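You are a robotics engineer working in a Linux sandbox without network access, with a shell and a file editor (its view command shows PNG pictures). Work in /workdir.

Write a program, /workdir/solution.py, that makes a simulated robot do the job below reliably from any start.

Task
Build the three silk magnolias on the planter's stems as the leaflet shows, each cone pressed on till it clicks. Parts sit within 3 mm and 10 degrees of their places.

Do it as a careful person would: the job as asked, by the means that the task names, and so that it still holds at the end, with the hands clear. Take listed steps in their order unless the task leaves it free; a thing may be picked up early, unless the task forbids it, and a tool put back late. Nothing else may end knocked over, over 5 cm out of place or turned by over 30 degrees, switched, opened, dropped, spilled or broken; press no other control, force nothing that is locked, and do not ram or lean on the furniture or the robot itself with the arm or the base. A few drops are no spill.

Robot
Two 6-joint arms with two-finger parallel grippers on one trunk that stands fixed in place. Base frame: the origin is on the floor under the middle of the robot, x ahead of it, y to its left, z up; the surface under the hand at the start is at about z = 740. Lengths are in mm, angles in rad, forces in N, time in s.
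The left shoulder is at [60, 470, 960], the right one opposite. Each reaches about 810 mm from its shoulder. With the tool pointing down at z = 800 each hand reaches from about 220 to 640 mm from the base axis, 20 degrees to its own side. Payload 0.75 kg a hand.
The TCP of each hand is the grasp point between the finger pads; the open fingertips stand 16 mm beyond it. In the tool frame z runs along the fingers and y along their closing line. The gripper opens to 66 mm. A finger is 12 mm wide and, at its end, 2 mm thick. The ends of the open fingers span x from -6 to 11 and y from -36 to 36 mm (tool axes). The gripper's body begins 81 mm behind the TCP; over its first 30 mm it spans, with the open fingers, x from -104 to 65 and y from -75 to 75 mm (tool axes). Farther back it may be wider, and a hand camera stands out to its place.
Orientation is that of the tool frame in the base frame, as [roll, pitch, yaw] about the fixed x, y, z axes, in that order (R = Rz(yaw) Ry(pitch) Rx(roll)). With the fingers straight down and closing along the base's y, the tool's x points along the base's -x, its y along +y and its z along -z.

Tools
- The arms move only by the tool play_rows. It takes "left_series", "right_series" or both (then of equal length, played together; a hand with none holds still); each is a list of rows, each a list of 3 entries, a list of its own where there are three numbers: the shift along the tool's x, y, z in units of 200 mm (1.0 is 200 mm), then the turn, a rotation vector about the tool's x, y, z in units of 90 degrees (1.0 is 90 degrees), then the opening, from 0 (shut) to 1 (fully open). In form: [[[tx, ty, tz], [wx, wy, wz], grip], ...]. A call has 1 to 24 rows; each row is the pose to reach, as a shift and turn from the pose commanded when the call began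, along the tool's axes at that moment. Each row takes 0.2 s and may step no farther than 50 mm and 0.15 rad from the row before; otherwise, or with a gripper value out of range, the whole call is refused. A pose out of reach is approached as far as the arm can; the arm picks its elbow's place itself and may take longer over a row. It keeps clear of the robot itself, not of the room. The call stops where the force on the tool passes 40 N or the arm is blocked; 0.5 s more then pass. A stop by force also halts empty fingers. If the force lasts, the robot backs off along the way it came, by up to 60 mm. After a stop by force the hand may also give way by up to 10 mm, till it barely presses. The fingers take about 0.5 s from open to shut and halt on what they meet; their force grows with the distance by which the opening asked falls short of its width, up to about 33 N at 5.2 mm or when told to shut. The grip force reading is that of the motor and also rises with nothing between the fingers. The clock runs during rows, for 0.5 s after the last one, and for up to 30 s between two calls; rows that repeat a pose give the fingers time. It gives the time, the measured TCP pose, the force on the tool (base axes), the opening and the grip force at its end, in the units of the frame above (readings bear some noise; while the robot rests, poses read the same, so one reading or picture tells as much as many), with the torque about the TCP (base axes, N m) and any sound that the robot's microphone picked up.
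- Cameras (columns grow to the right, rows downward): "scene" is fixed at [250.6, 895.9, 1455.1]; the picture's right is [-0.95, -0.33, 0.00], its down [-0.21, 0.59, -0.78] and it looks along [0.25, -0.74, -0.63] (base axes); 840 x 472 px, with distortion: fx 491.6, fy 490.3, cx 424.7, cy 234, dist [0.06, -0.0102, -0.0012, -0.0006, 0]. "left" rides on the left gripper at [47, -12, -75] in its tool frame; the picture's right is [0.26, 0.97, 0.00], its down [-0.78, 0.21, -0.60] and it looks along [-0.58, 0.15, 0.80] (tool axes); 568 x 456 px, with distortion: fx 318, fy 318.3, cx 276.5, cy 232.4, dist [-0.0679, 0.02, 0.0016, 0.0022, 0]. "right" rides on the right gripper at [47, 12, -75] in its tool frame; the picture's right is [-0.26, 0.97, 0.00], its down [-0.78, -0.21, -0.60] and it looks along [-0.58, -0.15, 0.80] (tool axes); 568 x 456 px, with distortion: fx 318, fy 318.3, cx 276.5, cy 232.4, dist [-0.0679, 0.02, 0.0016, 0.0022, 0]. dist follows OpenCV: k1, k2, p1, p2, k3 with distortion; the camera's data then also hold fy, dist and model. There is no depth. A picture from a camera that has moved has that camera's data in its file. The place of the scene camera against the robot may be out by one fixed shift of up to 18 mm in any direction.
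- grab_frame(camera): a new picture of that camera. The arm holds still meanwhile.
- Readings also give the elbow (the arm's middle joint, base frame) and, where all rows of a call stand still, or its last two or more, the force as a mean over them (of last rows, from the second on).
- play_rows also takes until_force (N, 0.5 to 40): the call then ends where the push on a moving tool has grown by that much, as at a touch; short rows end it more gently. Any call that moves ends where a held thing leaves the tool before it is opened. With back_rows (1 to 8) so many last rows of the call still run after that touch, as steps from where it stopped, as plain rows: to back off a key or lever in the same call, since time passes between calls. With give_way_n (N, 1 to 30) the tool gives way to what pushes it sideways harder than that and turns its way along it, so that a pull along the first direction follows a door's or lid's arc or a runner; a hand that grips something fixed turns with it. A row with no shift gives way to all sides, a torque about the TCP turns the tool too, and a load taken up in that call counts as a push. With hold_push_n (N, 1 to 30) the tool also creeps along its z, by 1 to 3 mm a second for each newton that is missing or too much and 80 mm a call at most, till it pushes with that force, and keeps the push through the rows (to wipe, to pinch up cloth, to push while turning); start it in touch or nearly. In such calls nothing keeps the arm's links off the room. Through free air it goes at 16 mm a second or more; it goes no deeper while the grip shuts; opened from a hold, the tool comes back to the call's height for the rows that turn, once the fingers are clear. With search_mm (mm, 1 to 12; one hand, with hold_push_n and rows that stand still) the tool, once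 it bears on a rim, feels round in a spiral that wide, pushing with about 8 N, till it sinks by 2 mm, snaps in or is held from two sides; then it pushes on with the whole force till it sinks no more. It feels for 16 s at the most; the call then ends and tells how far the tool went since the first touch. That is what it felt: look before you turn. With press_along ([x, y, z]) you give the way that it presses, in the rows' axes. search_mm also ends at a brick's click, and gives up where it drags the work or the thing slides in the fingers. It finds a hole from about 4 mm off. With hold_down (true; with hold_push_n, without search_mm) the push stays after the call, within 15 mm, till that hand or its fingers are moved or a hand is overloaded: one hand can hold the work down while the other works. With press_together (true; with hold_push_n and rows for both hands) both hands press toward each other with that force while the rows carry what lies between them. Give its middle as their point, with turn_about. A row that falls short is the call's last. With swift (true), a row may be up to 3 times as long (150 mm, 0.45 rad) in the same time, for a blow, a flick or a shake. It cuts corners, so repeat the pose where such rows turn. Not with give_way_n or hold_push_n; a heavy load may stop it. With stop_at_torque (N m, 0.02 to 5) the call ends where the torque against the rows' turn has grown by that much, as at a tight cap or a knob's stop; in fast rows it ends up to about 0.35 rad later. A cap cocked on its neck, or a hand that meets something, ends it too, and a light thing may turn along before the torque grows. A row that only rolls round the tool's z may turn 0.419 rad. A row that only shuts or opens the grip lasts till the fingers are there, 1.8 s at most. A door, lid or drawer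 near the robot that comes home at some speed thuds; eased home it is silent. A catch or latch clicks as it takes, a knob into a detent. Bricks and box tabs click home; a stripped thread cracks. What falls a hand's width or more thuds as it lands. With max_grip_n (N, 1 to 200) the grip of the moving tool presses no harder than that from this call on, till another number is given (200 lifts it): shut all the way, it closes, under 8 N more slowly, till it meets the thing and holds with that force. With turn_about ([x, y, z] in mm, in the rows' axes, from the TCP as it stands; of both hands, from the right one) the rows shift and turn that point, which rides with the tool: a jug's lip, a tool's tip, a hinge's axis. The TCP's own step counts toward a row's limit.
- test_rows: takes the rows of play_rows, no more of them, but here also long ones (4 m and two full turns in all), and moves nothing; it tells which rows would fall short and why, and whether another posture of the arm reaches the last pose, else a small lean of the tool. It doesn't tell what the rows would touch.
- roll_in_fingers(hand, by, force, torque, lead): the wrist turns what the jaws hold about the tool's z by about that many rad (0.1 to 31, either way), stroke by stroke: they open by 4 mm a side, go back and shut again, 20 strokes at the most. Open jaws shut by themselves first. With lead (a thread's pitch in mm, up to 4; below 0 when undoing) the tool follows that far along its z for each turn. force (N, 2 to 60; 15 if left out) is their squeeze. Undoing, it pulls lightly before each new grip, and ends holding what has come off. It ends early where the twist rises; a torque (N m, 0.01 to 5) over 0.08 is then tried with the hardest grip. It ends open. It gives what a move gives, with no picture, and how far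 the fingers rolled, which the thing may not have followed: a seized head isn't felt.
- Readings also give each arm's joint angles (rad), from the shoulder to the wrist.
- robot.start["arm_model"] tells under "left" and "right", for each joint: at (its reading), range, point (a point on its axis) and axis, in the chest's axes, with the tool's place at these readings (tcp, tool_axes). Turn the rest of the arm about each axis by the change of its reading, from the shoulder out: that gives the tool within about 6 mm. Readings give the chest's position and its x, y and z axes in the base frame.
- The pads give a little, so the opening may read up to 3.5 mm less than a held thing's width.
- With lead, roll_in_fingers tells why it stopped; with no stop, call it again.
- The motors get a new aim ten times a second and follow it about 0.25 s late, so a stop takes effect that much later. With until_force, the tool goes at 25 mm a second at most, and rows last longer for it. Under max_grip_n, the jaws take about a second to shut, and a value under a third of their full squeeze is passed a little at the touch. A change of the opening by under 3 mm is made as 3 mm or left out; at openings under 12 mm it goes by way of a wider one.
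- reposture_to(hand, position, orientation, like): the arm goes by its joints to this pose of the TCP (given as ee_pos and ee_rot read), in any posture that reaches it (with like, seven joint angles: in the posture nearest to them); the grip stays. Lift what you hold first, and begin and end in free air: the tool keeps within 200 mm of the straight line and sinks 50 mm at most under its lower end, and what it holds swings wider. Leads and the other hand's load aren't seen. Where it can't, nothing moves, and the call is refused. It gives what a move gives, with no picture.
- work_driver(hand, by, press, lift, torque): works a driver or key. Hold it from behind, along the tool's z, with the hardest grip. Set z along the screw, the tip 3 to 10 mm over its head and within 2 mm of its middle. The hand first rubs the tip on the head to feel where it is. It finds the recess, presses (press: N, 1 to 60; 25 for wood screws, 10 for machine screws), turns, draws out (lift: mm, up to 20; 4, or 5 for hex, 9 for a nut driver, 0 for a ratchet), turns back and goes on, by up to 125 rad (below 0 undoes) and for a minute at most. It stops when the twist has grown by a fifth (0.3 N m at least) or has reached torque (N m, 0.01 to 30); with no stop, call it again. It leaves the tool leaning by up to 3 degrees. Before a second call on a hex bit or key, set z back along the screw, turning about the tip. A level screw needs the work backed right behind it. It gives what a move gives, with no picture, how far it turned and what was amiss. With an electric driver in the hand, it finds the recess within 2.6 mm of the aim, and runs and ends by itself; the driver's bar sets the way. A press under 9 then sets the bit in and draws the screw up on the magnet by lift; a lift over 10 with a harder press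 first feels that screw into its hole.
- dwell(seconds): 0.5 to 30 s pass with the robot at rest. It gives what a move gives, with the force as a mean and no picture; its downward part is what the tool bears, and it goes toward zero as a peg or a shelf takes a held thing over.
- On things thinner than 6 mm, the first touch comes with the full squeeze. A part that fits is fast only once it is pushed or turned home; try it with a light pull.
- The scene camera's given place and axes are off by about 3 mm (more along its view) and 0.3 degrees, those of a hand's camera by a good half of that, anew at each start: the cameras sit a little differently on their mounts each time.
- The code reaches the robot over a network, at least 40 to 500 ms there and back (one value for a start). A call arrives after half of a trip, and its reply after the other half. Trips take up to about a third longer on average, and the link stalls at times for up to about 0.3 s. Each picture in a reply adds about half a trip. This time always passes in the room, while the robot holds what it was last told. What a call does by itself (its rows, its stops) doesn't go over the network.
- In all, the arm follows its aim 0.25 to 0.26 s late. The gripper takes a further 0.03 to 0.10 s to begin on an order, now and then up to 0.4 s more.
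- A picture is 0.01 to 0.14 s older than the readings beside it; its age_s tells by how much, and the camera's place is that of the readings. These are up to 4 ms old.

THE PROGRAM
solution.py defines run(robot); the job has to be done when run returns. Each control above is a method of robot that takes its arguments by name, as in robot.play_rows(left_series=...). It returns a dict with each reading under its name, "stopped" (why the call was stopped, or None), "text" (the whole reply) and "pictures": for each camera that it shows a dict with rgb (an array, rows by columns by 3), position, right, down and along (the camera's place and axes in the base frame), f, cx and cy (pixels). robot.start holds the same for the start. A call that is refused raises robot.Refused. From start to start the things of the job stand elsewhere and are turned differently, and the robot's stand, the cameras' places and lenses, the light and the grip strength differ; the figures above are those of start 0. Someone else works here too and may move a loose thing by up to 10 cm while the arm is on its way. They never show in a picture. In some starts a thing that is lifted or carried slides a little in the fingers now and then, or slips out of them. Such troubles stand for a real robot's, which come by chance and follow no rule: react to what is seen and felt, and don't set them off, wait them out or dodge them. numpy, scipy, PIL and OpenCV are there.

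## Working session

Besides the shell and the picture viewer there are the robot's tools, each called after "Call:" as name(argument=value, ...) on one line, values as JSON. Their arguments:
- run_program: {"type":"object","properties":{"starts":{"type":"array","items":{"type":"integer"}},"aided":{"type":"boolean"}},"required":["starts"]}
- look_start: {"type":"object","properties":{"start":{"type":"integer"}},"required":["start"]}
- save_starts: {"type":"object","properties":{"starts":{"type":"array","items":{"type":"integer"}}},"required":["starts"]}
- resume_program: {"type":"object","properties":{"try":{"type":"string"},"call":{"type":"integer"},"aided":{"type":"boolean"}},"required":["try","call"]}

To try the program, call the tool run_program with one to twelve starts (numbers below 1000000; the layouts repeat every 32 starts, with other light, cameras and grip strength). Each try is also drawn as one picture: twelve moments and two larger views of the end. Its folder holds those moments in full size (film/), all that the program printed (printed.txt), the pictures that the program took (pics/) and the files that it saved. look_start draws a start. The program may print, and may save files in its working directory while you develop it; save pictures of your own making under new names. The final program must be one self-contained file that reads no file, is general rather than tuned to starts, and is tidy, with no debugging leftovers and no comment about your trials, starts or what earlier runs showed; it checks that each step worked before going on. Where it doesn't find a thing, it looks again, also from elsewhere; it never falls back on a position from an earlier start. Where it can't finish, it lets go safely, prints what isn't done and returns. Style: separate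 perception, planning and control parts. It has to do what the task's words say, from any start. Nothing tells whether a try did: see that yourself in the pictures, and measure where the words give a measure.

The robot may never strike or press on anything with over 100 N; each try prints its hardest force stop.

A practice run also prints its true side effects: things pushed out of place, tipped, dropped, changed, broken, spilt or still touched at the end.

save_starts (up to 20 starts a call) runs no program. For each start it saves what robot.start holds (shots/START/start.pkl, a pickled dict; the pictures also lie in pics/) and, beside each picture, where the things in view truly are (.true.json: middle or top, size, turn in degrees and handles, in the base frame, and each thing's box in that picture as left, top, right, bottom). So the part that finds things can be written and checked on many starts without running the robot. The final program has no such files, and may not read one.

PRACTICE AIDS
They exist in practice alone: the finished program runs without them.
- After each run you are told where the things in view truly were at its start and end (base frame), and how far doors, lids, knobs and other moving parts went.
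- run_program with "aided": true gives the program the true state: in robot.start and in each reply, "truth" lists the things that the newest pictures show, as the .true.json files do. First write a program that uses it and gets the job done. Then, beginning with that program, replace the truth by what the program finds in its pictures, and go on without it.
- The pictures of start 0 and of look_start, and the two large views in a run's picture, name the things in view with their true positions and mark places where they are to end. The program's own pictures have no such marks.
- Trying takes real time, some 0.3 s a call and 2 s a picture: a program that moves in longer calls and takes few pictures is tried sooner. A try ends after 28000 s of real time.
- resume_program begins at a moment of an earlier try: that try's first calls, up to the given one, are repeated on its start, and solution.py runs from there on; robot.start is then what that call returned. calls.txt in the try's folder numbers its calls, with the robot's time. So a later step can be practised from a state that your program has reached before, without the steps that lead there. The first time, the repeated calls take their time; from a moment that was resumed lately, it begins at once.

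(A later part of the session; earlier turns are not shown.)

```bash
cd /workdir && cat src/32_planter.py src/40_scene.py; cat exp/rec.py; cat dev.py; cat ed.py; cat build.py
```

```text
# =============================================================================
# Perception: the planter
# =============================================================================

STEMS = (-1, 1, 0)      # in the order they are served: the tall middle flower would be in the way


@dataclass
class Planter:
    """Its place and turn, and how many layers each of its stems bears."""
    pose: np.ndarray        # x, y, yaw
    layers: dict = field(default_factory=lambda: dict.fromkeys(STEMS, 0))
    confirmed: bool = False     # measured afresh since the last part went on

    BOX = (140.0, 42.5, 57.0)       # half length, half width, height
    SOIL = (131.9, 34.35, 56.2)
    PIN_LENGTH = 55.0

    @property
    def axes(self):
        return rot_z(self.pose[2])

    @property
    def foot(self):
        return np.array([*self.pose[:2], TABLE])

    def collar(self, stem):
        return self.foot + self.axes @ [124.0 * stem, 0.0, 115.0 if stem else 160.0]

    def tip(self, stem):
        return self.collar(stem) + UP * self.PIN_LENGTH

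    def place(self, stem, kind):
        """The part of this kind on this stem, as the leaflet shows it: the middle flower is the pink
        one, and the tips of the leaves and petals point along the planter."""
        seat = self.collar(stem) + UP * sum(below.hub for below in LAYERS[:LAYERS.index(kind)])
        return Part(kind, stem == 0 and kind in (WIDE, NARROW), seat, self.axes)

    def add_layer(self, stem):
        self.layers[stem] += 1
        self.confirmed = False

    def parts(self, stem):
        return [self.place(stem, kind) for kind in LAYERS[:self.layers[stem]]]

    def wanted(self, stem):
        return [self.place(stem, kind) for kind in LAYERS[self.layers[stem]:]]

    def shows(self, eye, points):
        """Which points the box and the flowers leave in view from `eye`."""
        share = np.maximum(TABLE + self.SOIL[2] - points[..., 2:], 0) / (eye[..., 2:] - points[..., 2:])
        at_rim = (points + share * (eye - points) - self.foot) @ self.axes
        clear = (share[..., 0] < 1e-3) | (abs(at_rim[..., :2]) > np.add(self.BOX[:2], 8)).any(-1)
        for stem in STEMS:
            if self.layers[stem]:
                clear &= np.linalg.norm(np.cross(unit(points - eye), self.collar(stem) + UP * 25 - eye), axis=-1) > 55
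        return clear

    def fit(self, views):
        """Fits the pose to the edges of the soil."""
        def model(pose):
            planter = Planter(pose, self.layers)
            corners = np.array([[1, 1, 1], [1, -1, 1], [-1, -1, 1], [-1, 1, 1]]) * self.SOIL
            return [Outline(planter.foot + corners @ planter.axes.T, darkness,
                            lambda view, points: planter.shows(view.camera.origin, points))]

        return fit_outlines(views, model, self.pose, [10, 10, 0.1], (10, 6, 4, 3, 2))


def seek_planter(views):
    """The rough pose (x, y, yaw) of the oblong of dark soil."""
    step = 4.0
    grid = level_grid(WORK_LOW, WORK_HIGH, step, TABLE + Planter.SOIL[2])
    tints = np.stack([view.tints(grid) for view in views], 1)
    soil = (is_green(tints).sum(0) - is_wood(tints).sum(0)) / (np.isfinite(tints[0]).sum(0) + 0.5)
    cells = level_grid((-144, -144), (145, 145), step, 0.0)
    best = (-np.inf, None)
    for yaw in deg(np.arange(0, 180, 3)):
        inside = (abs(cells @ rot_z(yaw))[..., :2] < Planter.SOIL[:2]).all(-1)
        score = cv2.filter2D(soil, -1, inside / inside.sum(), borderType=cv2.BORDER_CONSTANT)
        if score.max() > best[0]:
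            best = score.max(), np.array([*grid.reshape(-1, 3)[np.argmax(score), :2], yaw])
    return best[1]


def find_planter(views, before=None):
    """The planter that the pictures show, or None; its stems keep the names they had `before`."""
    guesses = [Planter(seek_planter(views))]
    if before:
        guesses[0].pose[2] = before.pose[2] + wrap(guesses[0].pose[2] - before.pose[2], np.pi)
        guesses = [Planter(guesses[0].pose, before.layers), before]
    best = max((guess.fit(views) for guess in guesses), key=lambda fit: fit.found)
    return Planter(best.values, guesses[0].layers) if best.share > 0.5 and best.found > 100 else None


def find_pin_through_hole(view, expected):
    """The tip of a pin, a dark spot in the hole of the part that is held just over it; or None."""
    grid = level_grid(expected - 6, expected + 6, 0.2, expected[2])
    light = np.nan_to_num(view.tints(grid)[0], nan=3.0)
    radius = np.hypot(*np.mgrid[-14:15, -14:15]) * 0.2
    spot, halo = radius < 1.4, (radius > 2.1) & (radius < 2.8)
    depth = cv2.filter2D(light, -1, halo / halo.sum() - spot / spot.sum())
    depth[np.linalg.norm(grid - expected, axis=2) > 3.2] = 0
    return grid.reshape(-1, 3)[np.argmax(depth)] if depth.max() > 0.6 else None


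def find_pin_over_stamens(view, expected):
    """The tip of a pin that stands out of a stamen ring near `expected`, or None."""
    def disc(shift):
        return [Outline(expected + [*shift, 0] + lathe([(9.1, -9.0)], 32))]

    def pin(shift):
        return [Outline(expected + [*shift, 0] + lathe([(3.0, -8.0), (3.0, -2.6), (1.9, 0.0)]), blueness,
                        lambda _, points: points[:, 2] > expected[2] - 6.5)]

    grid = level_grid(expected - 20, expected + 20, 0.5, expected[2] - 9)
    yellow = ndimage.binary_fill_holes(is_yellow(view.tints(grid)))
    if not 180 < yellow.sum() / 4 < 650:
        return None
    ring = fit_outlines([view], disc, (grid[yellow].mean(0) - expected)[:2], [3, 3], (6, 4, 3, 2), 2.0)
    tip = fit_outlines([view], pin, ring.values, [1, 1], (4, 3, 2), 1.5, 3.0)
    if ring.share < 0.6:
        return None
    return expected + [*(0.3 * ring.values + 0.7 * tip.values if tip.share > 0.6 else ring.values), 0]


# =============================================================================
# Perception: the whole scene
# =============================================================================

class Ground:
    """Where the table is bare, and how high whatever else there is may stand."""

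    STEP = 5.0
    CLUTTER = 25.0      # the height granted to unknown things
    SLOPE = 2.5         # of the leaflet, which leans back from its lower edge

    def __init__(self):
        self.grid = level_grid(WORK_LOW, WORK_HIGH, self.STEP, TABLE)
        self.wood = np.zeros(self.grid.shape[:2], bool)
        self.known = self.wood.copy()
        self.unseen = np.ones(self.wood.shape)      # how much a place wants another look
        self._derive()

    def add_view(self, view, planter):
        tints, eye = view.tints(self.grid), view.camera.origin
        self.wood |= ndimage.binary_opening(is_wood(tints) & (unit(eye - self.grid)[..., 2] > 0.45), np.ones((4, 4)))
        self.unseen[np.isfinite(tints[0]) & good_sight(eye, self.grid) & planter.shows(eye, self.grid)] *= 0.35
        self._derive()

    def doubt(self, place, radius, weight):
        """Asks for another look round a place."""
        near = np.linalg.norm((self.grid - place)[..., :2], axis=-1) < radius
        self.unseen[near] = np.maximum(self.unseen[near], weight)

    def wanted_points(self):
        """Points all over the table, and how much each wants another look."""
        on_table = (ndimage.distance_transform_edt(~self.wood) * self.STEP < 55) & (self.height < TABLE + 100)
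        weights = cv2.blur(self.unseen * np.where(on_table, 1.0, 0.02), (5, 5))
        return self.grid[2::5, 2::5].reshape(-1, 3), weights[2::5, 2::5].ravel()

    def add_blocks(self, blocks):
        """Notes that the table is hidden by known things only round these blocks."""
        self.known |= nearest_block(self.grid, blocks) < 15
        self._derive()

    def _derive(self):
        foreign = ndimage.binary_opening(np.pad(~(self.wood | self.known), 3, "edge"), np.ones((3, 3)))
        foreign = foreign[3:-3, 3:-3]
        self.level = ~foreign & ndimage.binary_fill_holes(ndimage.binary_closing(self.wood, np.ones((3, 3))))
        flanked = (self.wood.cumsum(1) > 0) & (self.wood[:, ::-1].cumsum(1)[:, ::-1] > 0)
        behind = foreign & (flanked | ~self.wood.any(1, keepdims=True)) & (self.grid[..., 0] > 640)
        behind[-1] = True
        labels, _ = ndimage.label(ndimage.binary_opening(np.pad(behind, 6, "edge"), np.ones((7, 7)))[6:-6, 6:-6])
        leaflet = np.isin(labels, labels[-1][labels[-1] > 0])
        rise = self.SLOPE * self.STEP * np.cumsum(leaflet, axis=0)
        self.height = TABLE + ndimage.maximum_filter(np.maximum(self.CLUTTER * foreign, rise), 3)

    def cells(self, points):
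        index = np.round((points[..., :2] - WORK_LOW) / self.STEP).astype(int)
        return tuple(np.moveaxis(np.clip(index, 0, np.array(self.wood.shape) - 1), -1, 0))


def block_distance(x, y, block):
    """Level distances to an upright block with round corners, which is given as
    (x, y, yaw, half length, half width, corner radius, top)."""
    at_x, at_y, yaw, length, width, radius, _ = map(float, block)
    dx, dy, c, s = x - at_x, y - at_y, float(np.cos(yaw)), float(np.sin(yaw))
    along, across = np.maximum(abs(dx * c + dy * s) - length, 0), np.maximum(abs(dy * c - dx * s) - width, 0)
    return np.sqrt(along ** 2 + across ** 2) - radius


def nearest_block(points, blocks):
    """Level distances from points to the nearest of some blocks."""
    x, y = (points[..., k].astype(np.float32) for k in range(2))
    return np.min([block_distance(x, y, block) for block in blocks], axis=0)


def part_block(part):
    radius = {LEAF: 16.5, CONE: 8.0}.get(part.kind, part.kind.radius)
    top = part.middle[2] + 12 if part.kind is CONE else part.origin[2] + part.kind.height
    return (*part.middle[:2], part.yaw, part.kind.radius - radius, 0.0, radius, top)


def box_block(pose):
    return (*pose, *Planter.BOX[:2], 0.0, TABLE + Planter.BOX[2])


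def planter_blocks(planter, without_stem=None):
    """The box, the stems and, with a margin as a touch would spin them, the parts on the stems."""
    blocks = [box_block(planter.pose)]
    for stem in STEMS:
        if stem:
            bend = planter.collar(stem) - 22 * stem * planter.axes[:, 0]
            blocks.append((*bend[:2], planter.pose[2], 22.0, 0.0, 4.0, TABLE + 95))
        if stem != without_stem:
            blocks.append((*planter.tip(stem)[:2], 0.0, 0.0, 0.0, 8.0, planter.tip(stem)[2]))
            blocks.extend(np.add(part_block(part), [0, 0, 0, 0, 0, 6, 4]) for part in planter.parts(stem))
    return blocks


@dataclass
class Scene:
    """Where everything is, as far as the pictures have shown."""
    planter: Planter = None
    loose: list = field(default_factory=list)       # the parts that lie about
    ground: Ground = field(default_factory=Ground)

    def blocks(self, without_part=None, without_stem=None):
        return ([part_block(part) for part in self.loose if part is not without_part]
                + (planter_blocks(self.planter, without_stem) if self.planter else []))

    def missing(self):
        """How many parts of each sort are still wanted and not known to lie anywhere."""
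        return (Counter(part.sort for stem in STEMS for part in self.planter.wanted(stem))
                - Counter(part.sort for part in self.loose))

    def forget(self, part):
        self.loose.remove(part)
        self.ground.doubt(part.middle, 130, 10.0)

    def forget_gone(self, view, but=None):
        """Forgets the parts at whose places a picture shows the bare table."""
        for part in list(self.loose):
            if part is not but and good_sight(view.camera.origin, part.middle) and is_gone(view, part):
                self.forget(part)

    def note_parts(self, seen):
        """Brings the list of loose parts up to date with the parts that have just been seen."""
        def distance(a, b):
            return np.linalg.norm(a.middle - b.middle)

        for part in seen:
            twins = [old for old in self.loose if distance(old, part) < 12]
            stale = [old for old in self.loose if old.sort == part.sort and distance(old, part) < 130
                     and all(distance(old, other) >= 12 for other in seen)]
            if twins:
                if twins[0].sort == part.sort:
                    twins[0].origin, twins[0].axes = part.origin, part.axes
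            elif self.missing()[part.sort]:
                self.loose.append(part)
            elif stale:
                self.loose[self.loose.index(min(stale, key=lambda old: distance(old, part)))] = part
        self.ground.add_blocks(self.blocks())
import pickle as _pickle, traceback as _tb
np.set_printoptions(precision=2,suppress=True,linewidth=200)
class Rec:
    """dev only: logs every call"""
    def __init__(s,robot): s._r=robot; s.start=robot.start; s.Refused=robot.Refused; s.log=[('start',{},s.strip(robot.start))]; s.truth=None
    def strip(s,d): return {**d,'pictures':{c:{k:v for k,v in p.items() if k!='rgb'} for c,p in d.get('pictures',{}).items()}}
    def __getattr__(s,name):
        f=getattr(s._r,name)
        def g(**k):
            try: d=f(**k)
            except s.Refused as e: s.log.append((name,k,{'refused':str(e)})); raise
            s.log.append((name,k,s.strip(d)))
            if name=='grab_frame': s.truth=d.get('truth')
            else: s.t=d.get('t')
            if d.get('stopped') or d.get('heard'): note('EVENT',d.get('stopped'),d.get('heard'))
            return d
        return g
    def dump(s): _pickle.dump(s.log,open('log.pkl','wb'))
_R=None; _J=None; _S={}
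def note(*a): open('notes.txt','a').write('%d %.0f '%(len(_R.log)-1,getattr(_R,'t',0) or 0)+' '.join(map(str,a))+'\n')
def _wrap(owner,name,after=None,before=None):
    g=globals(); f=g[name] if owner is None else getattr(owner,name)
    def w(*a,**k):
        if before: before(*a,**k)
        r=f(*a,**k)
        if after: after(r,*a,**k)
        return r
    g.__setitem__(name,w) if owner is None else setattr(owner,name,w)
def _near(p):
    T=[t for t in (_R.truth or []) if p.kind.name in t['name']]
    if not T: return ''
    t=min(T,key=lambda t:np.linalg.norm(t['centre']-p.middle))
    return 'TRUE d%s yaw%.0f tilt%s'%(np.round(t['centre']-p.middle),np.degrees(wrap(deg(t['yaw'])-p.yaw,2*np.pi/(p.kind.lobes or 1))),t['tilt'])
def _state():
    _S[len(_R.log)-1]=dict(errors={s:a.mount.errors.copy() for s,a in _J.arms.items()},planter=(_J.scene.planter.pose.copy(),dict(_J.scene.planter.layers)),loose=[(p.kind.name,p.pink,p.origin,p.axes) for p in _J.scene.loose],wood=np.packbits(_J.scene.ground.wood),known=np.packbits(_J.scene.ground.known))
_H={}
def _fh(r,v,h):
    _H[len(_R.log)-1]=(h.part.kind.name,h.part.pink,h.origin,h.axes)
    note('  hold',None if r is None else (np.round(r.origin+r.axes[:,2]*r.part.kind.hub/2-h.origin-h.axes[:,2]*h.part.kind.hub/2,1),'%.1f'%np.degrees(log_rot(r.axes@h.axes.T)[1])),'w',_J.arms[v.mount.side].width,_near((r or h).part_at(*v.hand)))
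_wrap(None,'fit_hold',_fh)
_wrap(None,'refind',lambda r,v,p:note('  refind',r and (np.round(r.middle-p.middle,1)[:2],'%.0f'%np.degrees(wrap(r.yaw-p.yaw))),_near(r or p)))
_wrap(None,'find_pin_through_hole',lambda r,v,e:note('  pin',None if r is None else np.round(r-e,1)[:2]))
_wrap(None,'find_pin_over_stamens',lambda r,v,e:note('  pinS',None if r is None else np.round(r-e,1)[:2]))
_wrap(None,'find_yaw_on_pin',lambda r,g:note('  turn %.0f'%np.degrees(wrap(r-g[-1][1].yaw)),['%.0f (%.2f)'%(np.degrees(a),b) for a,b in (find_spin(*p) for p in zip(g,g[1:]))],_near(g[-1][1])))
_wrap(None,'calibrate',lambda r,*a:note('calibrated',len(r),np.percentile(r,[50,90])))
_wrap(None,'find_planter',lambda r,v,b=None:note('planter',len(v),r and r.pose,r and r.fit(v).found,r and '%.2f'%r.fit(v).share,[(t['centre'],t['yaw'],t['tilt']) for t in _R.truth or [] if t['name']=='stem planter']))
_wrap(Hand,'carry_out',None,lambda h,m:(_state(),note('MOVE',m.part,np.round(m.part.middle[:2]),m.side,np.degrees([m.azimuth,m.tilt]),'->',m.stem if m.stem is not None else np.round(m.goal.middle[:2]),'%.1f'%m.cost)))
_wrap(Hand,'shift',lambda r,h,s:note('  shifted',h.scene.planter.pose),lambda h,s:(_state(),note('SHIFT',s.side,h.scene.planter.pose,s.pose)))
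_wrap(Hand,'lower',lambda r,h,o,a:note('  lower',np.round(h.held.origin-o,1)))
_wrap(Hand,'enter',lambda r,h,s,a:note('  entered',np.round(h.held.origin-h.tip(s),1),'pinerr',h.pin_errors.get(s)))
_wrap(Arm,'sink',lambda r,a,d,f=0:f and note('  sink',np.round(_J.hands[a.side].held.origin-_J.hands[a.side].tip(_J.hands[a.side].move.stem),1),'elbow %.2f'%a.q[2]))
_wrap(Arm,'push',lambda r,a,f:note('  push',f[2],np.round(a.pose[0]+a.pose[1]@PAD,1),a.reply[a.side+'_wrist_force']))
_wrap(Job,'look_at',lambda r,j,*a:note('look',r[0].mount.side,np.round(r[0].camera.origin),'missing',[(k.name,p,n) for (k,p),n in j.scene.missing().items()]))
_print=print
def print(*a): note('PRINT',*a); _print(len(_R.log)-1,*a)
_wrap(Arm,'grip',lambda r,a,o:o==0 and note('  grip',a.width,np.round(a.pose[0]+a.pose[1]@PAD,1)))
def _job(r,j,robot):
    global _J; _J=j
_wrap(Job,'__init__',_job)
_run=run
def run(robot):
    global _R
    _R=Rec(robot)
    try: _run(_R); note('END')
    except Exception: note('CRASH',_tb.format_exc()); raise
    finally: _R.dump(); _pickle.dump((_S,_H),open('state.pkl','wb'))
import os,glob,pickle,json,sys,time
exec(''.join(open(f).read() for f in sorted(glob.glob('/workdir/src/*.py'))))
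np.set_printoptions(precision=2,suppress=True,linewidth=200)
def start(s): return pickle.load(open(f'/workdir/shots/{s%32}/start.pkl','rb'))
def truth(s):
    T={}
    for c in ('scene','left','right'):
        for t in json.load(open(f'/workdir/shots/{s%32}/pics/000_{c}.true.json'))['things']: T[(t['name'],tuple(t['centre']))]=t
    return list(T.values())
def save(name,rgb): cv2.imwrite('/workdir/v/'+name+'.png',np.ascontiguousarray(rgb[...,::-1] if rgb.ndim==3 else rgb))
def tile(ims,cols):
    ims=[np.dstack([i]*3) if i.ndim==2 else i for i in ims]
    H=max(i.shape[0] for i in ims);W=max(i.shape[1] for i in ims)
    ims=[cv2.copyMakeBorder(i.astype(np.uint8),0,H-i.shape[0],0,W-i.shape[1],0) for i in ims]
    while len(ims)%cols: ims.append(np.zeros_like(ims[0]))
    return np.vstack([np.hstack(ims[i:i+cols]) for i in range(0,len(ims),cols)])
def picture(run,L,i):
    s=L[i][1]['camera']; p=dict(L[i][2]['pictures'][s])
    if 'rgb' not in p: p['rgb']=cv2.imread(sorted(glob.glob(f'/workdir/runs/{run}/pics/*.png'),key=lambda f:int(os.path.basename(f).split('_')[0]))[3+sum(l[0]=='grab_frame' for l in L[:i])])[...,::-1].copy()
    return p
def load(run,which=None):
    """log, mounts, {index: View} (the survey and the given indices)"""
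    L=pickle.load(open(glob.glob(f'/workdir/runs/{run}/log.pkl')[0],'rb')); M={s:Mount(s,L[0][2]) for s in SIDES}; V={}; n_=0
    for i,(n,k,d) in enumerate(L):
        if n in('play_rows','start','reposture_to','dwell') and 'refused' not in d: last=d
        if n=='grab_frame' and k['camera']!='scene':
            s=k['camera']; M[s].compare(d['pictures'][s],*read_pose(last,s)); n_+=1
            if n_<=18 or which is None or i in which:
                v=V[i]=View(picture(run,L,i),M[s],last[s+'_grip_width']); v.last=last; v.index=i; v.truth=d.get('truth')
    for s in SIDES: balance_colours(M[s],[v for v in V.values() if v.mount.side==s][:9])
    if os.path.exists(f'/workdir/runs/{run}/state.pkl'):
        S=pickle.load(open(f'/workdir/runs/{run}/state.pkl','rb'))[0]
        if S:
            for s in SIDES: M[s].errors=S[min(S)]['errors'][s]
    for v in V.values(): v.locate()
    return L,M,V
def state(run): return pickle.load(open(f'/workdir/runs/{run}/state.pkl','rb'))
KINDS={k.name:k for k in LAYERS}
def crop(v,p,r=60,z=3):
    c=v.camera.project(np.array(p,float)); M_=np.array([[z,0,z*(r-c[0])],[0,z,z*(r-c[1])]],float)
    return cv2.warpAffine(np.asarray(v.picture['rgb']),M_,(2*r*z,2*r*z),flags=cv2.INTER_CUBIC)
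def show_logs(x): return np.clip(np.exp(np.nan_to_num(x))-6,0,255).astype(np.uint8)
import os
def align(G,s):
    """rigid 2D transform truth->map"""
    T=[t for t in truth(s) if 'ring' in t['name'] or 'leaf ' in t['name']]
    P=np.array([np.mean([h.place[:2] for h in g],0) for g in G if len(g)>2]); TP=np.array([min(T,key=lambda t:np.linalg.norm(p-t['centre'][:2]))['centre'][:2] for p in P])
    ok=np.linalg.norm(P-TP,axis=1)<20; P,TP=P[ok],TP[ok]
    a,b=TP-TP.mean(0),P-P.mean(0); ang=np.arctan2((a[:,0]*b[:,1]-a[:,1]*b[:,0]).sum(),(a*b).sum()); R=rot_z(ang)[:2,:2]
    f=lambda p:(np.array(p)[...,:2]-TP.mean(0))@R.T+P.mean(0)
    return f,ang,(f(TP)-P).std()
def sub(f,a,b,n=1):
    s=open('/workdir/src/'+f).read(); assert s.count(a)>=1,(f,a); open('/workdir/src/'+f,'w').write(s.replace(a,b) if n==0 else s.replace(a,b,n))
def between(f,a,b,new):
    s=open('/workdir/src/'+f).read(); i=s.index(a); j=s.index(b,i) if b else len(s); open('/workdir/src/'+f,'w').write(s[:i]+new+s[j:])
import sys,glob
# usage: build.py [dev main files...]  -> solution.py
src=''.join(open(f).read() for f in sorted(glob.glob('/workdir/src/*.py')))
for f in sys.argv[1:]: src+='\n'+open(f).read()
open('/workdir/solution.py','w').write(src.rstrip()+'\n'); compile(src,'solution.py','exec')
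```

```bash
cd /workdir && cat src/30_parts.py
```

```text
# =============================================================================
# Perception: the parts
# =============================================================================

@dataclass(frozen=True)
class Kind:
    name: str
    radius: float       # of the whole part, seen from above
    height: float       # of the whole part as it lies on the table
    hub: float          # the length of its hub, which is what it adds to a stem
    width: float        # between the fingers
    tips: float         # how high over the table the fingertips stay when they take it
    lobes: int          # its leaves or petals
    notch: float = 0.0  # the radius between two lobes
    brim: float = 0.0   # the height of the lobes' outline


LEAF = Kind("leaf pair", 59.0, 12.0, 12.0, 13.0, 4.5, 2, 12.0, 5.0)
WIDE = Kind("wide petal ring", 55.0, 23.0, 12.0, 13.0, 4.5, 6, 44.0, 20.0)
NARROW = Kind("narrow petal ring", 41.0, 32.0, 12.0, 13.0, 4.5, 6, 31.0, 25.0)
STAMEN = Kind("stamen ring", 12.0, 10.0, 10.0, 22.0, 2.0, 0)
CONE = Kind("cone", 13.0, 16.0, 24.0, 15.5, 1.5, 0)
LAYERS = (LEAF, WIDE, NARROW, STAMEN, CONE)
HOLE_RADIUS = 3.6
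CONE_BODY = lathe([(8.0, 0), (7.9, 12), (7.2, 16), (6.0, 19), (4.25, 21.5), (2.6, 23.2), (0.7, 24)])
CONE_REST = deg(92)         # a cone's lean from upright as it lies


@dataclass(eq=False)
class Part:
    kind: Kind
    pink: bool
    origin: np.ndarray      # the lower mouth of its hole
    axes: np.ndarray        # z runs up its hole, x to the tip of a leaf or petal
    relays: int = 0         # how often it has been laid elsewhere
    mishaps: list = field(default_factory=list)     # the moves that have failed on it

    @classmethod
    def lying(cls, kind, pink, middle, yaw):
        if kind is not CONE:
            return cls(kind, pink, np.array([*middle[:2], TABLE]), rot_z(yaw))
        axes = rot_z(yaw) @ rot_y(CONE_REST)
        return cls(kind, pink, np.array([*middle[:2], TABLE + 8]) - 12 * axes[:, 2], axes)

    @property
    def middle(self):
        return self.origin + self.axes[:, 2] * self.kind.hub / 2

    @property
    def yaw(self):
        return bearing(self.axes[:, 2 if self.kind is CONE else 0])

    @property
    def sort(self):
        return self.kind, self.pink

    def __str__(self):
        return ("pink " if self.pink else "") + self.kind.name


@dataclass(eq=False)
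class Hole:
    """The hole in a part's hub, as one picture shows it."""
    view: View
    pixel: np.ndarray
    kind: Kind
    pink: bool

    @property
    def place(self):
        return self.view.camera.at_height(self.pixel, TABLE + self.kind.hub)


def fit_hole(view, centre):
    """The middle of a lying hub's hole near `centre`, or None."""
    scale = view.scale(centre)
    fit = fit_outlines([view], lambda v: [Outline(centre + circle(32) * v[2] + [v[0], v[1], 0], darkness)],
                       [0, 0, HOLE_RADIUS], [3, 3, 1], (max(2.5, 1.5 * scale), 2, 1.5), 2.0)
    if fit.share < (0.7 if scale < 1.5 else 0.4) or fit.tried < 18 or not 2.7 < fit.values[2] < 4.4:
        return None
    return centre + [*fit.values[:2], 0]


def find_hole_centres(view, low=WORK_LOW, high=WORK_HIGH, rise=11.5):
    """The middles of the round dark holes that a picture shows between two corners of the table."""
    grid = level_grid(low, high, 1.0, TABLE + rise)
    light = cv2.GaussianBlur(view.tints(grid)[0], (5, 5), 0.7)
    ring = np.min([np.roll(light, step, (0, 1)) for step in np.round(circle(12)[:, :2] * 5.1).astype(int)], 0)
    depth = np.nan_to_num(ring - light)
    peaks = grid[(depth > 0.4) & (depth == ndimage.maximum_filter(depth, 7))]
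    centres = [fit_hole(view, peak) for peak in peaks[good_sight(view.camera.origin, peaks)]]
    return [centre for centre in centres if centre is not None]


def name_hub(view, centre):
    """Tells from the colours round a hole which part it belongs to: (kind, is it pink) or None."""
    def share(test, radius, rise):
        tints = view.tints(centre + circle(48) * radius + UP * rise)
        seen = np.isfinite(tints[0])
        return test(tints)[seen].mean() if seen.sum() >= 14 else np.nan

    if share(is_yellow, 5.5, 0) > 0.7:
        return (STAMEN, False) if share(is_yellow, 22, -10) < 0.3 else None
    if not share(lambda t: (t[1] < 0.13) & (t[2] < -0.24), 5.1, 0) > 0.6:
        return None
    for test, pink in ((is_pink, True), (is_cream, False)):
        if share(test, 22, -5) > 0.75:
            wide, narrow = share(test, 45, 2), share(test, 45, 20)
            if wide > 0.8:
                return (WIDE, pink) if share(test, 64, 8) < 0.5 else None
            return (NARROW, pink) if narrow < 0.3 and wide < 0.6 else None
    leafy = 0.08 < share(is_green, 38, -6) < 0.5 and share(is_wood, 22, -12) > 0.25
    return (LEAF, False) if leafy else None


def find_holes(view):
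    """All hub holes that a picture shows on the table."""
    named = [(view.camera.project(centre), name_hub(view, centre)) for centre in find_hole_centres(view)]
    return [Hole(view, pixel, *name) for pixel, name in named if name]


def find_turn(views, part):
    """How far the lobes that the pictures show are turned about the part's z from its x,
    and how well they match the outline (1 at best)."""
    kind = part.kind
    angles = np.arange(360) * np.pi / 180
    radii = np.linspace(max(kind.notch - 2, 24), kind.radius + 2, 12)[:, None]
    points = part.origin + (radii[..., None] * heading(angles) + UP * kind.brim) @ part.axes.T
    test = is_leaf if kind is LEAF else is_pink if part.pink else is_cream
    votes = np.array([np.where(np.isfinite(tints[0]), 2.0 * test(tints) - 1, 0)
                      for tints in (view.tints(points) for view in views)])
    across = wrap(angles, 2 * np.pi / kind.lobes) / min(np.pi / kind.lobes, deg(25 if kind is LEAF else 30))
    edge = kind.notch + (kind.radius - kind.notch) * np.sqrt(np.maximum(1 - across ** 2, 0))
    pattern = np.tanh((edge - radii) / 2)
    match = np.fft.irfft(np.fft.rfft(votes.sum(0)) * np.conj(np.fft.rfft(pattern))).sum(0)
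    match = ndimage.gaussian_filter1d(match, 1.5, mode="wrap")
    return wrap(angles[np.argmax(match)], 2 * np.pi / kind.lobes), match.max() / max(abs(votes).sum(), 1200)


def find_green_spots(view):
    """Where a picture shows something green of a cone's size on the bare table."""
    grid = level_grid(WORK_LOW, WORK_HIGH, 1.5, TABLE + 8)
    labels, _ = ndimage.label(ndimage.binary_opening(is_green(view.tints(grid)), iterations=2))
    spots = []
    for k, box in enumerate(ndimage.find_objects(labels)):
        cells = grid[box][labels[box] == k + 1]
        middle = cells.mean(0)
        around = view.tints(middle + circle(24) * 19)
        if (80 < len(cells) < 290 and np.linalg.norm(cells - middle, axis=1).max() < 19
                and good_sight(view.camera.origin, middle)
                and is_wood(around).mean() > 0.45 and is_green(around).mean() < 0.1):
            spots.append(middle)
    return spots


def fit_cone(views, middle):
    """The lying cone near `middle`, or None."""
    def model(values):
        cone = Part.lying(CONE, False, values, values[2])
        return [Outline(cone.origin + CONE_BODY @ cone.axes.T, greenness)]

    reach = max(5, 3.5 * max(view.scale(middle) for view in views))
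    fits = [fit_outlines(views, model, [*middle[:2], yaw], [3, 3, 0.6], (reach, reach, reach / 2, 3), 2.0, 3.0)
            for yaw in np.arange(4) * np.pi / 4]
    best = max(fits, key=lambda fit: fit.found)
    fits = [fit_outlines(views, model, best.values + [0, 0, flip], [3, 3, 0.6], (reach, reach / 2, 3, 2), 2.0, 3.0)
            for flip in (0.0, np.pi)]
    best = max(fits, key=lambda fit: fit.found)
    return Part.lying(CONE, False, best.values, best.values[2]) if best.share > 0.45 and best.found > 15 else None


def clusters(items, keys, gate):
    """Sorts items into groups whose keys lie close together."""
    if len(items) < 2:
        return [[item] for item in items]
    labels = fclusterdata(keys, gate, "distance", method="average")
    return [[item for item, own in zip(items, labels) if own == label] for label in np.unique(labels)]


def group_holes(holes, gate):
    """Sorts sightings into groups that seem to show the same part."""
    return clusters(holes, [[*hole.place[:2], 1000 * LAYERS.index(hole.kind), 1000 * hole.pink] for hole in holes], gate)


class Sightings:
    """What a series of pictures shows of the parts that lie on the table."""

    def __init__(self, views=()):
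        self.views, self.unasked, self.holes, self.spots = [], [], [], []
        for view in views:
            self.add(view)

    def add(self, view):
        self.views.append(view)
        self.unasked.append(view)
        self.holes.extend(find_holes(view))
        self.spots.extend((view, view.camera.project(spot)) for spot in find_green_spots(view))

    def unconfirmed(self, parts):
        """Where pictures not asked about before seem to show a part other than the given ones."""
        places = [hole.place for hole in self.holes if hole.view in self.unasked]
        places += [view.camera.at_height(pixel, TABLE + 8) for view, pixel in self.spots if view in self.unasked]
        self.unasked = []
        return [place for place in places
                if all(np.linalg.norm((place - part.middle)[:2]) > max(part.kind.radius, 15) for part in parts)]

    def parts(self):
        """The parts on which two or more pictures agree, the surest first."""
        found = []
        for group in group_holes(self.holes, 6):
            part = Part.lying(group[0].kind, group[0].pink, np.median([hole.place for hole in group], 0), 0.0)
            if part.kind.lobes:
                part.axes = rot_z(find_turn([hole.view for hole in group], part)[0])
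            found.append((len(group), part))
        spots = [(view, view.camera.at_height(pixel, TABLE + 8)) for view, pixel in self.spots]
        for group in clusters(spots, [place for _, place in spots], 8):
            if len(group) > 1:
                views, places = zip(*group)
                found.append((len(group), fit_cone(views, np.mean(places, 0))))
        return [part for count, part in sorted(found, key=lambda pair: -pair[0]) if count > 1 and part]


def refind(view, part):
    """A lying part as a close picture shows it, or None if it isn't at its place."""
    if part.kind is CONE:
        return fit_cone([view], part.middle)
    for centre in find_hole_centres(view, part.middle - 13, part.middle + 13, part.kind.hub):
        if np.linalg.norm((centre - part.middle)[:2]) < 6:
            found = Part.lying(part.kind, part.pink, centre, part.yaw)
            twist, match = find_turn([view], found) if part.kind.lobes else (0.0, 0.0)
            return Part.lying(part.kind, part.pink, centre, part.yaw + twist) if match > 0.35 else found
    return None


def is_gone(view, part):
    """Whether a picture shows the bare table at a part's place."""
    return is_wood(view.tints(part.middle + circle(12) * 5)).mean() > 0.9


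# =============================================================================
# Perception: a part between the fingers
# =============================================================================

PAD = np.array([0.0, 0.0, 10.0])        # the point between the pads that is set on a part's axis


@dataclass
class Hold:
    """How a part sits in the hand: its origin and axes in the tool's axes."""
    part: Part
    origin: np.ndarray
    axes: np.ndarray

    @classmethod
    def of(cls, part, position, axes):
        inward = np.swapaxes(axes, -1, -2)
        return cls(part, turn(inward, part.origin - position), inward @ part.axes)

    def hand_pose(self, origin, axes):
        """The tool pose that gives the part this pose."""
        tool = axes @ np.swapaxes(self.axes, -1, -2)
        return origin - turn(tool, self.origin), tool

    def part_at(self, position, axes):
        return Part(self.part.kind, self.part.pink, position + axes @ self.origin, axes @ self.axes)

    def centred(self, in_line):
        """The hold once the closing fingers have pushed the part to their middle, and maybe into line."""
        lengthwise = unit(self.axes[:, 2] * [1, 0, 1])
        axes = rot_vec(np.cross(self.axes[:, 2], lengthwise) * in_line) @ self.axes
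        middle = (self.origin + self.axes[:, 2] * self.part.kind.hub / 2) * [1, 0, 1]
        return Hold(self.part, middle - axes[:, 2] * self.part.kind.hub / 2, axes)

    def slid(self, shift, pitch):
        """The hold after the part has shifted, and has swung about the closing line."""
        return Hold(self.part, PAD + shift + rot_y(pitch) @ (self.origin - PAD), rot_y(pitch) @ self.axes)

    def balls(self):
        """Balls (x, y, z, radius) in tool axes that cover the part."""
        kind = self.part.kind
        rim = circle(2 if kind is LEAF else 10) * max(kind.radius - 14, 0) + UP * (kind.brim or kind.hub / 2)
        points = np.concatenate([rim, rim * [0.5, 0.5, 0.6]])
        return np.c_[self.origin + points @ self.axes.T, np.full(len(points), 16.0)]


def held_outlines(part):
    """The edges of a part that show while it is between the fingers."""
    if part.kind is CONE:
        return [Outline(part.origin + CONE_BODY @ part.axes.T)]

    def rim(radius, height):
        return part.origin + lathe([(radius, height)], 32) @ part.axes.T

    def through(height):
        def shown(view, points):
            eye, points = ((p - part.origin) @ part.axes for p in (view.camera.origin, points))
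            crossing = eye + (points - eye) * (height - eye[2]) / (points[:, 2:] - eye[2])
            return np.hypot(crossing[:, 0], crossing[:, 1]) < HOLE_RADIUS
        return shown

    top, bottom = part.kind.hub, 1.0
    return [Outline(rim(9.05 if part.kind is STAMEN else 7.05, top)),
            Outline(rim(HOLE_RADIUS, top), None, through(bottom)),
            Outline(rim(HOLE_RADIUS, bottom), None, through(top))]


def fit_hold(view, hold):
    """How a part sits in the fingers now, or None if the picture doesn't show it there."""
    away = unit((PAD - view.mount.place) * [1, 0, 1])
    ways = np.array([np.cross([0, 1, 0], away), [0, 1, 0], away])

    def slid(values):
        return hold.slid(values[:3] @ ways, values[3])

    def fit(up, depth, pitch):
        return fit_outlines([view], lambda values: held_outlines(slid(values).part_at(*view.hand)),
                            [up, 0, depth, pitch], leeway, (5, 3, 2, 2), 2.0, 3.0)

    if hold.part.kind is CONE:      # its outline tells little of its distance and swing
        good, fair, leeway, depths, pitches = 0.6, 0.35, [1.5, 0.5, 0.1, 0.01], [0], [0]
    else:
        good, fair, leeway, depths, pitches = 0.7, 0.5, [1.5, 0.7, 1.5, 0.05], [-4, 0, 4], [-0.15, 0, 0.15]
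    best = fit(0, 0, 0)
    if best.share < good:
        best = max([best, *(fit(*guess) for guess in product((-5, -2.5, 0, 2.5, 5), depths, pitches))],
                   key=lambda f: f.found * (1 - 0.01 * np.linalg.norm(f.values * [1, 1, 1, 30])))
    return slid(best.values) if best.share > fair else None


def lobe_edges(view, part):
    """The edges that run outward on a part's lobes, by radius and degree."""
    kind = part.kind
    radii = np.linspace(16, kind.radius + 2, 24)[:, None, None]
    tints = view.tints(part.origin + (radii * circle(360) + UP * kind.brim * (radii / kind.radius) ** 2) @ part.axes.T)
    edges = np.tanh(np.linalg.norm(np.roll(tints, 1, 2) - np.roll(tints, -1, 2), axis=0) / 0.15)
    seen = ndimage.minimum_filter(np.isfinite(edges), (3, 15), mode=("nearest", "wrap"))
    edges = np.nan_to_num(edges)
    return seen * (edges - ndimage.uniform_filter1d(edges, 15, mode="wrap"))


def find_spin(before, after):
    """How far a part's lobes have turned against its supposed pose between two glances (picture, part),
    and how well they then match."""
    first, second = lobe_edges(*before), lobe_edges(*after)
    match = np.fft.irfft(np.fft.rfft(second) * np.conj(np.fft.rfft(first))).sum(0)
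    match /= np.sqrt((first ** 2).sum() * (second ** 2).sum()) + 1e-9
    steps = np.arange(-29, 30)
    return deg(steps[np.argmax(match[steps])]), match[steps].max()


def find_yaw_on_pin(glances):
    """The yaw of a part on its pin in the last of some glances (picture, supposed part).

    Its outline tells, unless it lies on petals of its own colour: then it is followed from the first glance."""
    view, part = glances[-1]
    spins = [find_spin(*pair) for pair in zip(glances, glances[1:])]
    if spins and all(match > 0.2 for _, match in spins):
        return part.yaw + sum(spin for spin, _ in spins)
    return part.yaw + find_turn([view], part)[0]
```

```bash
cd /workdir && cat plan_all.py pa.sh; cat off.py | head -40; grep -n "def hand_axes" -A12 src/10_kinematics.py; grep -n "JOINT_LOW\|STOP_LOW" src/10_kinematics.py; grep -n -i "shift" o.txt | cut -c1-200 | head -30
```

```text
exec(open('off.py').read())
SC=scenes()
def routeok(S,m):
    p=m.part; ch=CH[m.side]; pos,ax=grasp_pose(p,m.azimuth,m.tilt); h=Hold.of(p,pos,ax); a=ch.inverse(pos+HOVER*UP,ax)
    pos2,ax2=h.hand_pose(m.goal.origin,m.goal.axes); lift=HOVER if m.stem is None else S.planter.tip(m.stem)[2]-m.goal.origin[2]+PIN_HOVER
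    b=ch.inverse(pos2+lift*UP,ax2); assert joint_margin(b)>0
    return find_route(ch,Room(S,p),a,b,p.kind.width,h.balls()) is not None and find_route(ch,Room(S),lookout(m.side,*REST),a,30) is not None
for s in map(int,sys.argv[1:]):
    S=SC[s]; o=[]; t=time.time(); n=0
    for k in range(50):
        m=Strategy(S,CH).next_step(n<4)
        if m is None: break
        if isinstance(m,Shift):
            d=m.pose-S.planter.pose; o.append('SHIFT[%s %.0f,%.0f,%.0f]'%(m.side[0],d[0],d[1],np.degrees(d[2]))); S.planter.pose=m.pose; n+=1; continue
        tag=m.part.kind.name[0]+m.side[0].upper()+('' if routeok(S,m) else 'NOROUTE'); S.loose.remove(m.part)
        if m.stem is None: m.goal.relays=m.part.relays+1; S.loose.append(m.goal); tag+='>'
        else: S.planter.layers[m.stem]+=1; tag+='%.0f'%m.cost
        o.append(tag)
    print(s,'OK' if not S.loose else 'LEFT '+str([str(p) for p in S.loose]),len(o),' '.join(o),'%.0fs'%(time.time()-t),flush=True)
export OMP_NUM_THREADS=1 OPENBLAS_NUM_THREADS=1
python3 plan_all.py $(seq 0 2 30) > o1.txt 2>&1 &
python3 plan_all.py $(seq 1 2 31) > o2.txt 2>&1
wait
cat o1.txt o2.txt | sort -n > o.txt
exec(open('dev.py').read())
import warnings; warnings.simplefilter('ignore')
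KN={'leaf pair':LEAF,'wide petal ring':WIDE,'narrow petal ring':NARROW,'stamen ring':STAMEN,'flower cone':CONE}
CH={s:Chain(SHOULDER[s]) for s in SIDES}
def scenes():
    SC=pickle.load(open('/workdir/scenes.pkl','rb')); K={k.name:k for k in LAYERS}; out=[]
    for S in SC:
        g=Ground(); g.wood,g.known=S.ground.wood,S.ground.known; g._derive()
        out.append(Scene(Planter(S.planter.pose),[Part(K[p.kind.name],p.pink,p.origin,p.axes) for p in S.loose],g))
    return out
68:def hand_axes(azimuth, tilt):
69-    """Tool axes with a level closing line, the camera on the `azimuth` side and the fingers
70-    swung from straight down toward that side by `tilt` (so the camera is on top if tilt > 0)."""
71-    return rot_z(azimuth) @ rot_y(-np.asarray(tilt, float)) @ np.diag([1.0, -1.0, -1.0])
72-
73-
74-def joint_margin(q):
75-    """How far q lies inside the usable joint ranges (negative outside or out of reach)."""
76-    return np.minimum(q - JOINT_LOW, JOINT_HIGH - q).min(-1)
77-
78-
79-class Chain:
80-    """The links of an arm whose shoulder has the given place and axes."""
15:JOINT_LOW = np.array([-2.0, -1.6, 0.42, -2.7, 0.22, -2.95])
18:STOP_LOW = np.array([-3.03, -1.8, 0.28, -3.03, 0.05, -3.03])
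76:    return np.minimum(q - JOINT_LOW, JOINT_HIGH - q).min(-1)
1:0 OK 23 lL> SHIFT[l -38,-14,-12] lR> sL> lL1 lR2 lR> lL1 wL0 wL4 wL1 nL1 nR1 nR> nL1 sL1 sL4 sL1 cR3 cR> cL3 cL> cL3 26s
3:2 OK 23 sR> cL> SHIFT[r -66,-24,0] cR> lR1 lR1 lL6 wL0 wL> wL> wR3 wL2 nR1 nR2 nR0 sR1 sL1 sR1 cR3 cL> cL3 cL> cL2 42s
4:3 OK 20 SHIFT[r -31,26,0] cL> lR1 lL3 lR3 wL2 wL> wR1 wL> wR2 nR0 nR> nL2 nR2 sR1 sL2 sR2 cL3 cR4 cR4 17s
6:5 OK 24 SHIFT[l -54,45,0] sL> cL> lL1 lR> lL1 lR> lL1 wL0 wL1 wL1 nR1 nR> nL1 nR> nL1 sL0 sL1 sL2 cR5 cR> cL3 cL> cL3 18s
7:6 OK 23 sR> nL> sL> SHIFT[l -66,-24,0] cL> cL> lL1 lR1 lR3 wL0 wL1 wL1 nR1 nL1 nR4 sL1 sR1 sL1 cR4 cR> cL3 cL> cL3 20s
14:13 OK 23 cL> SHIFT[l -55,0,0] cL> lR1 lL1 lR> lL1 wL0 wL1 wL1 nL1 nR1 nR> nL1 sL0 sR2 sL2 cL> cL3 cL> cL3 cL> cL3 30s
15:14 OK 21 SHIFT[r -40,0,-12] lR1 lR3 lL1 wL0 nR> wL> wR1 wL1 nR1 nR3 nR0 sL1 sL> sR2 sL1 cL3 cL> cR4 cL> cL3 32s
22:21 OK 21 SHIFT[l -54,45,0] cL> lR0 lL1 lL> lL1 wL0 wL1 wL1 nR0 nL1 nR> nL1 sR0 sL1 sL1 cR4 cR> cL3 cR> cR3 21s
27:26 OK 22 SHIFT[l -55,0,-12] lL> cR> lL0 lR2 lR> lL1 wL0 wL3 wL0 nL1 nR1 nR> nL1 sL1 sR1 sL1 cL3 cL> cR3 cR> cL3 22s
29:28 OK 22 SHIFT[l -40,0,0] sL> cR> cL> cL> lR1 lL1 lR3 wL0 wL2 wL1 nR0 nL3 nR2 sL0 sR1 sL1 cL4 cR> cR3 cL> cR3 27s
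```

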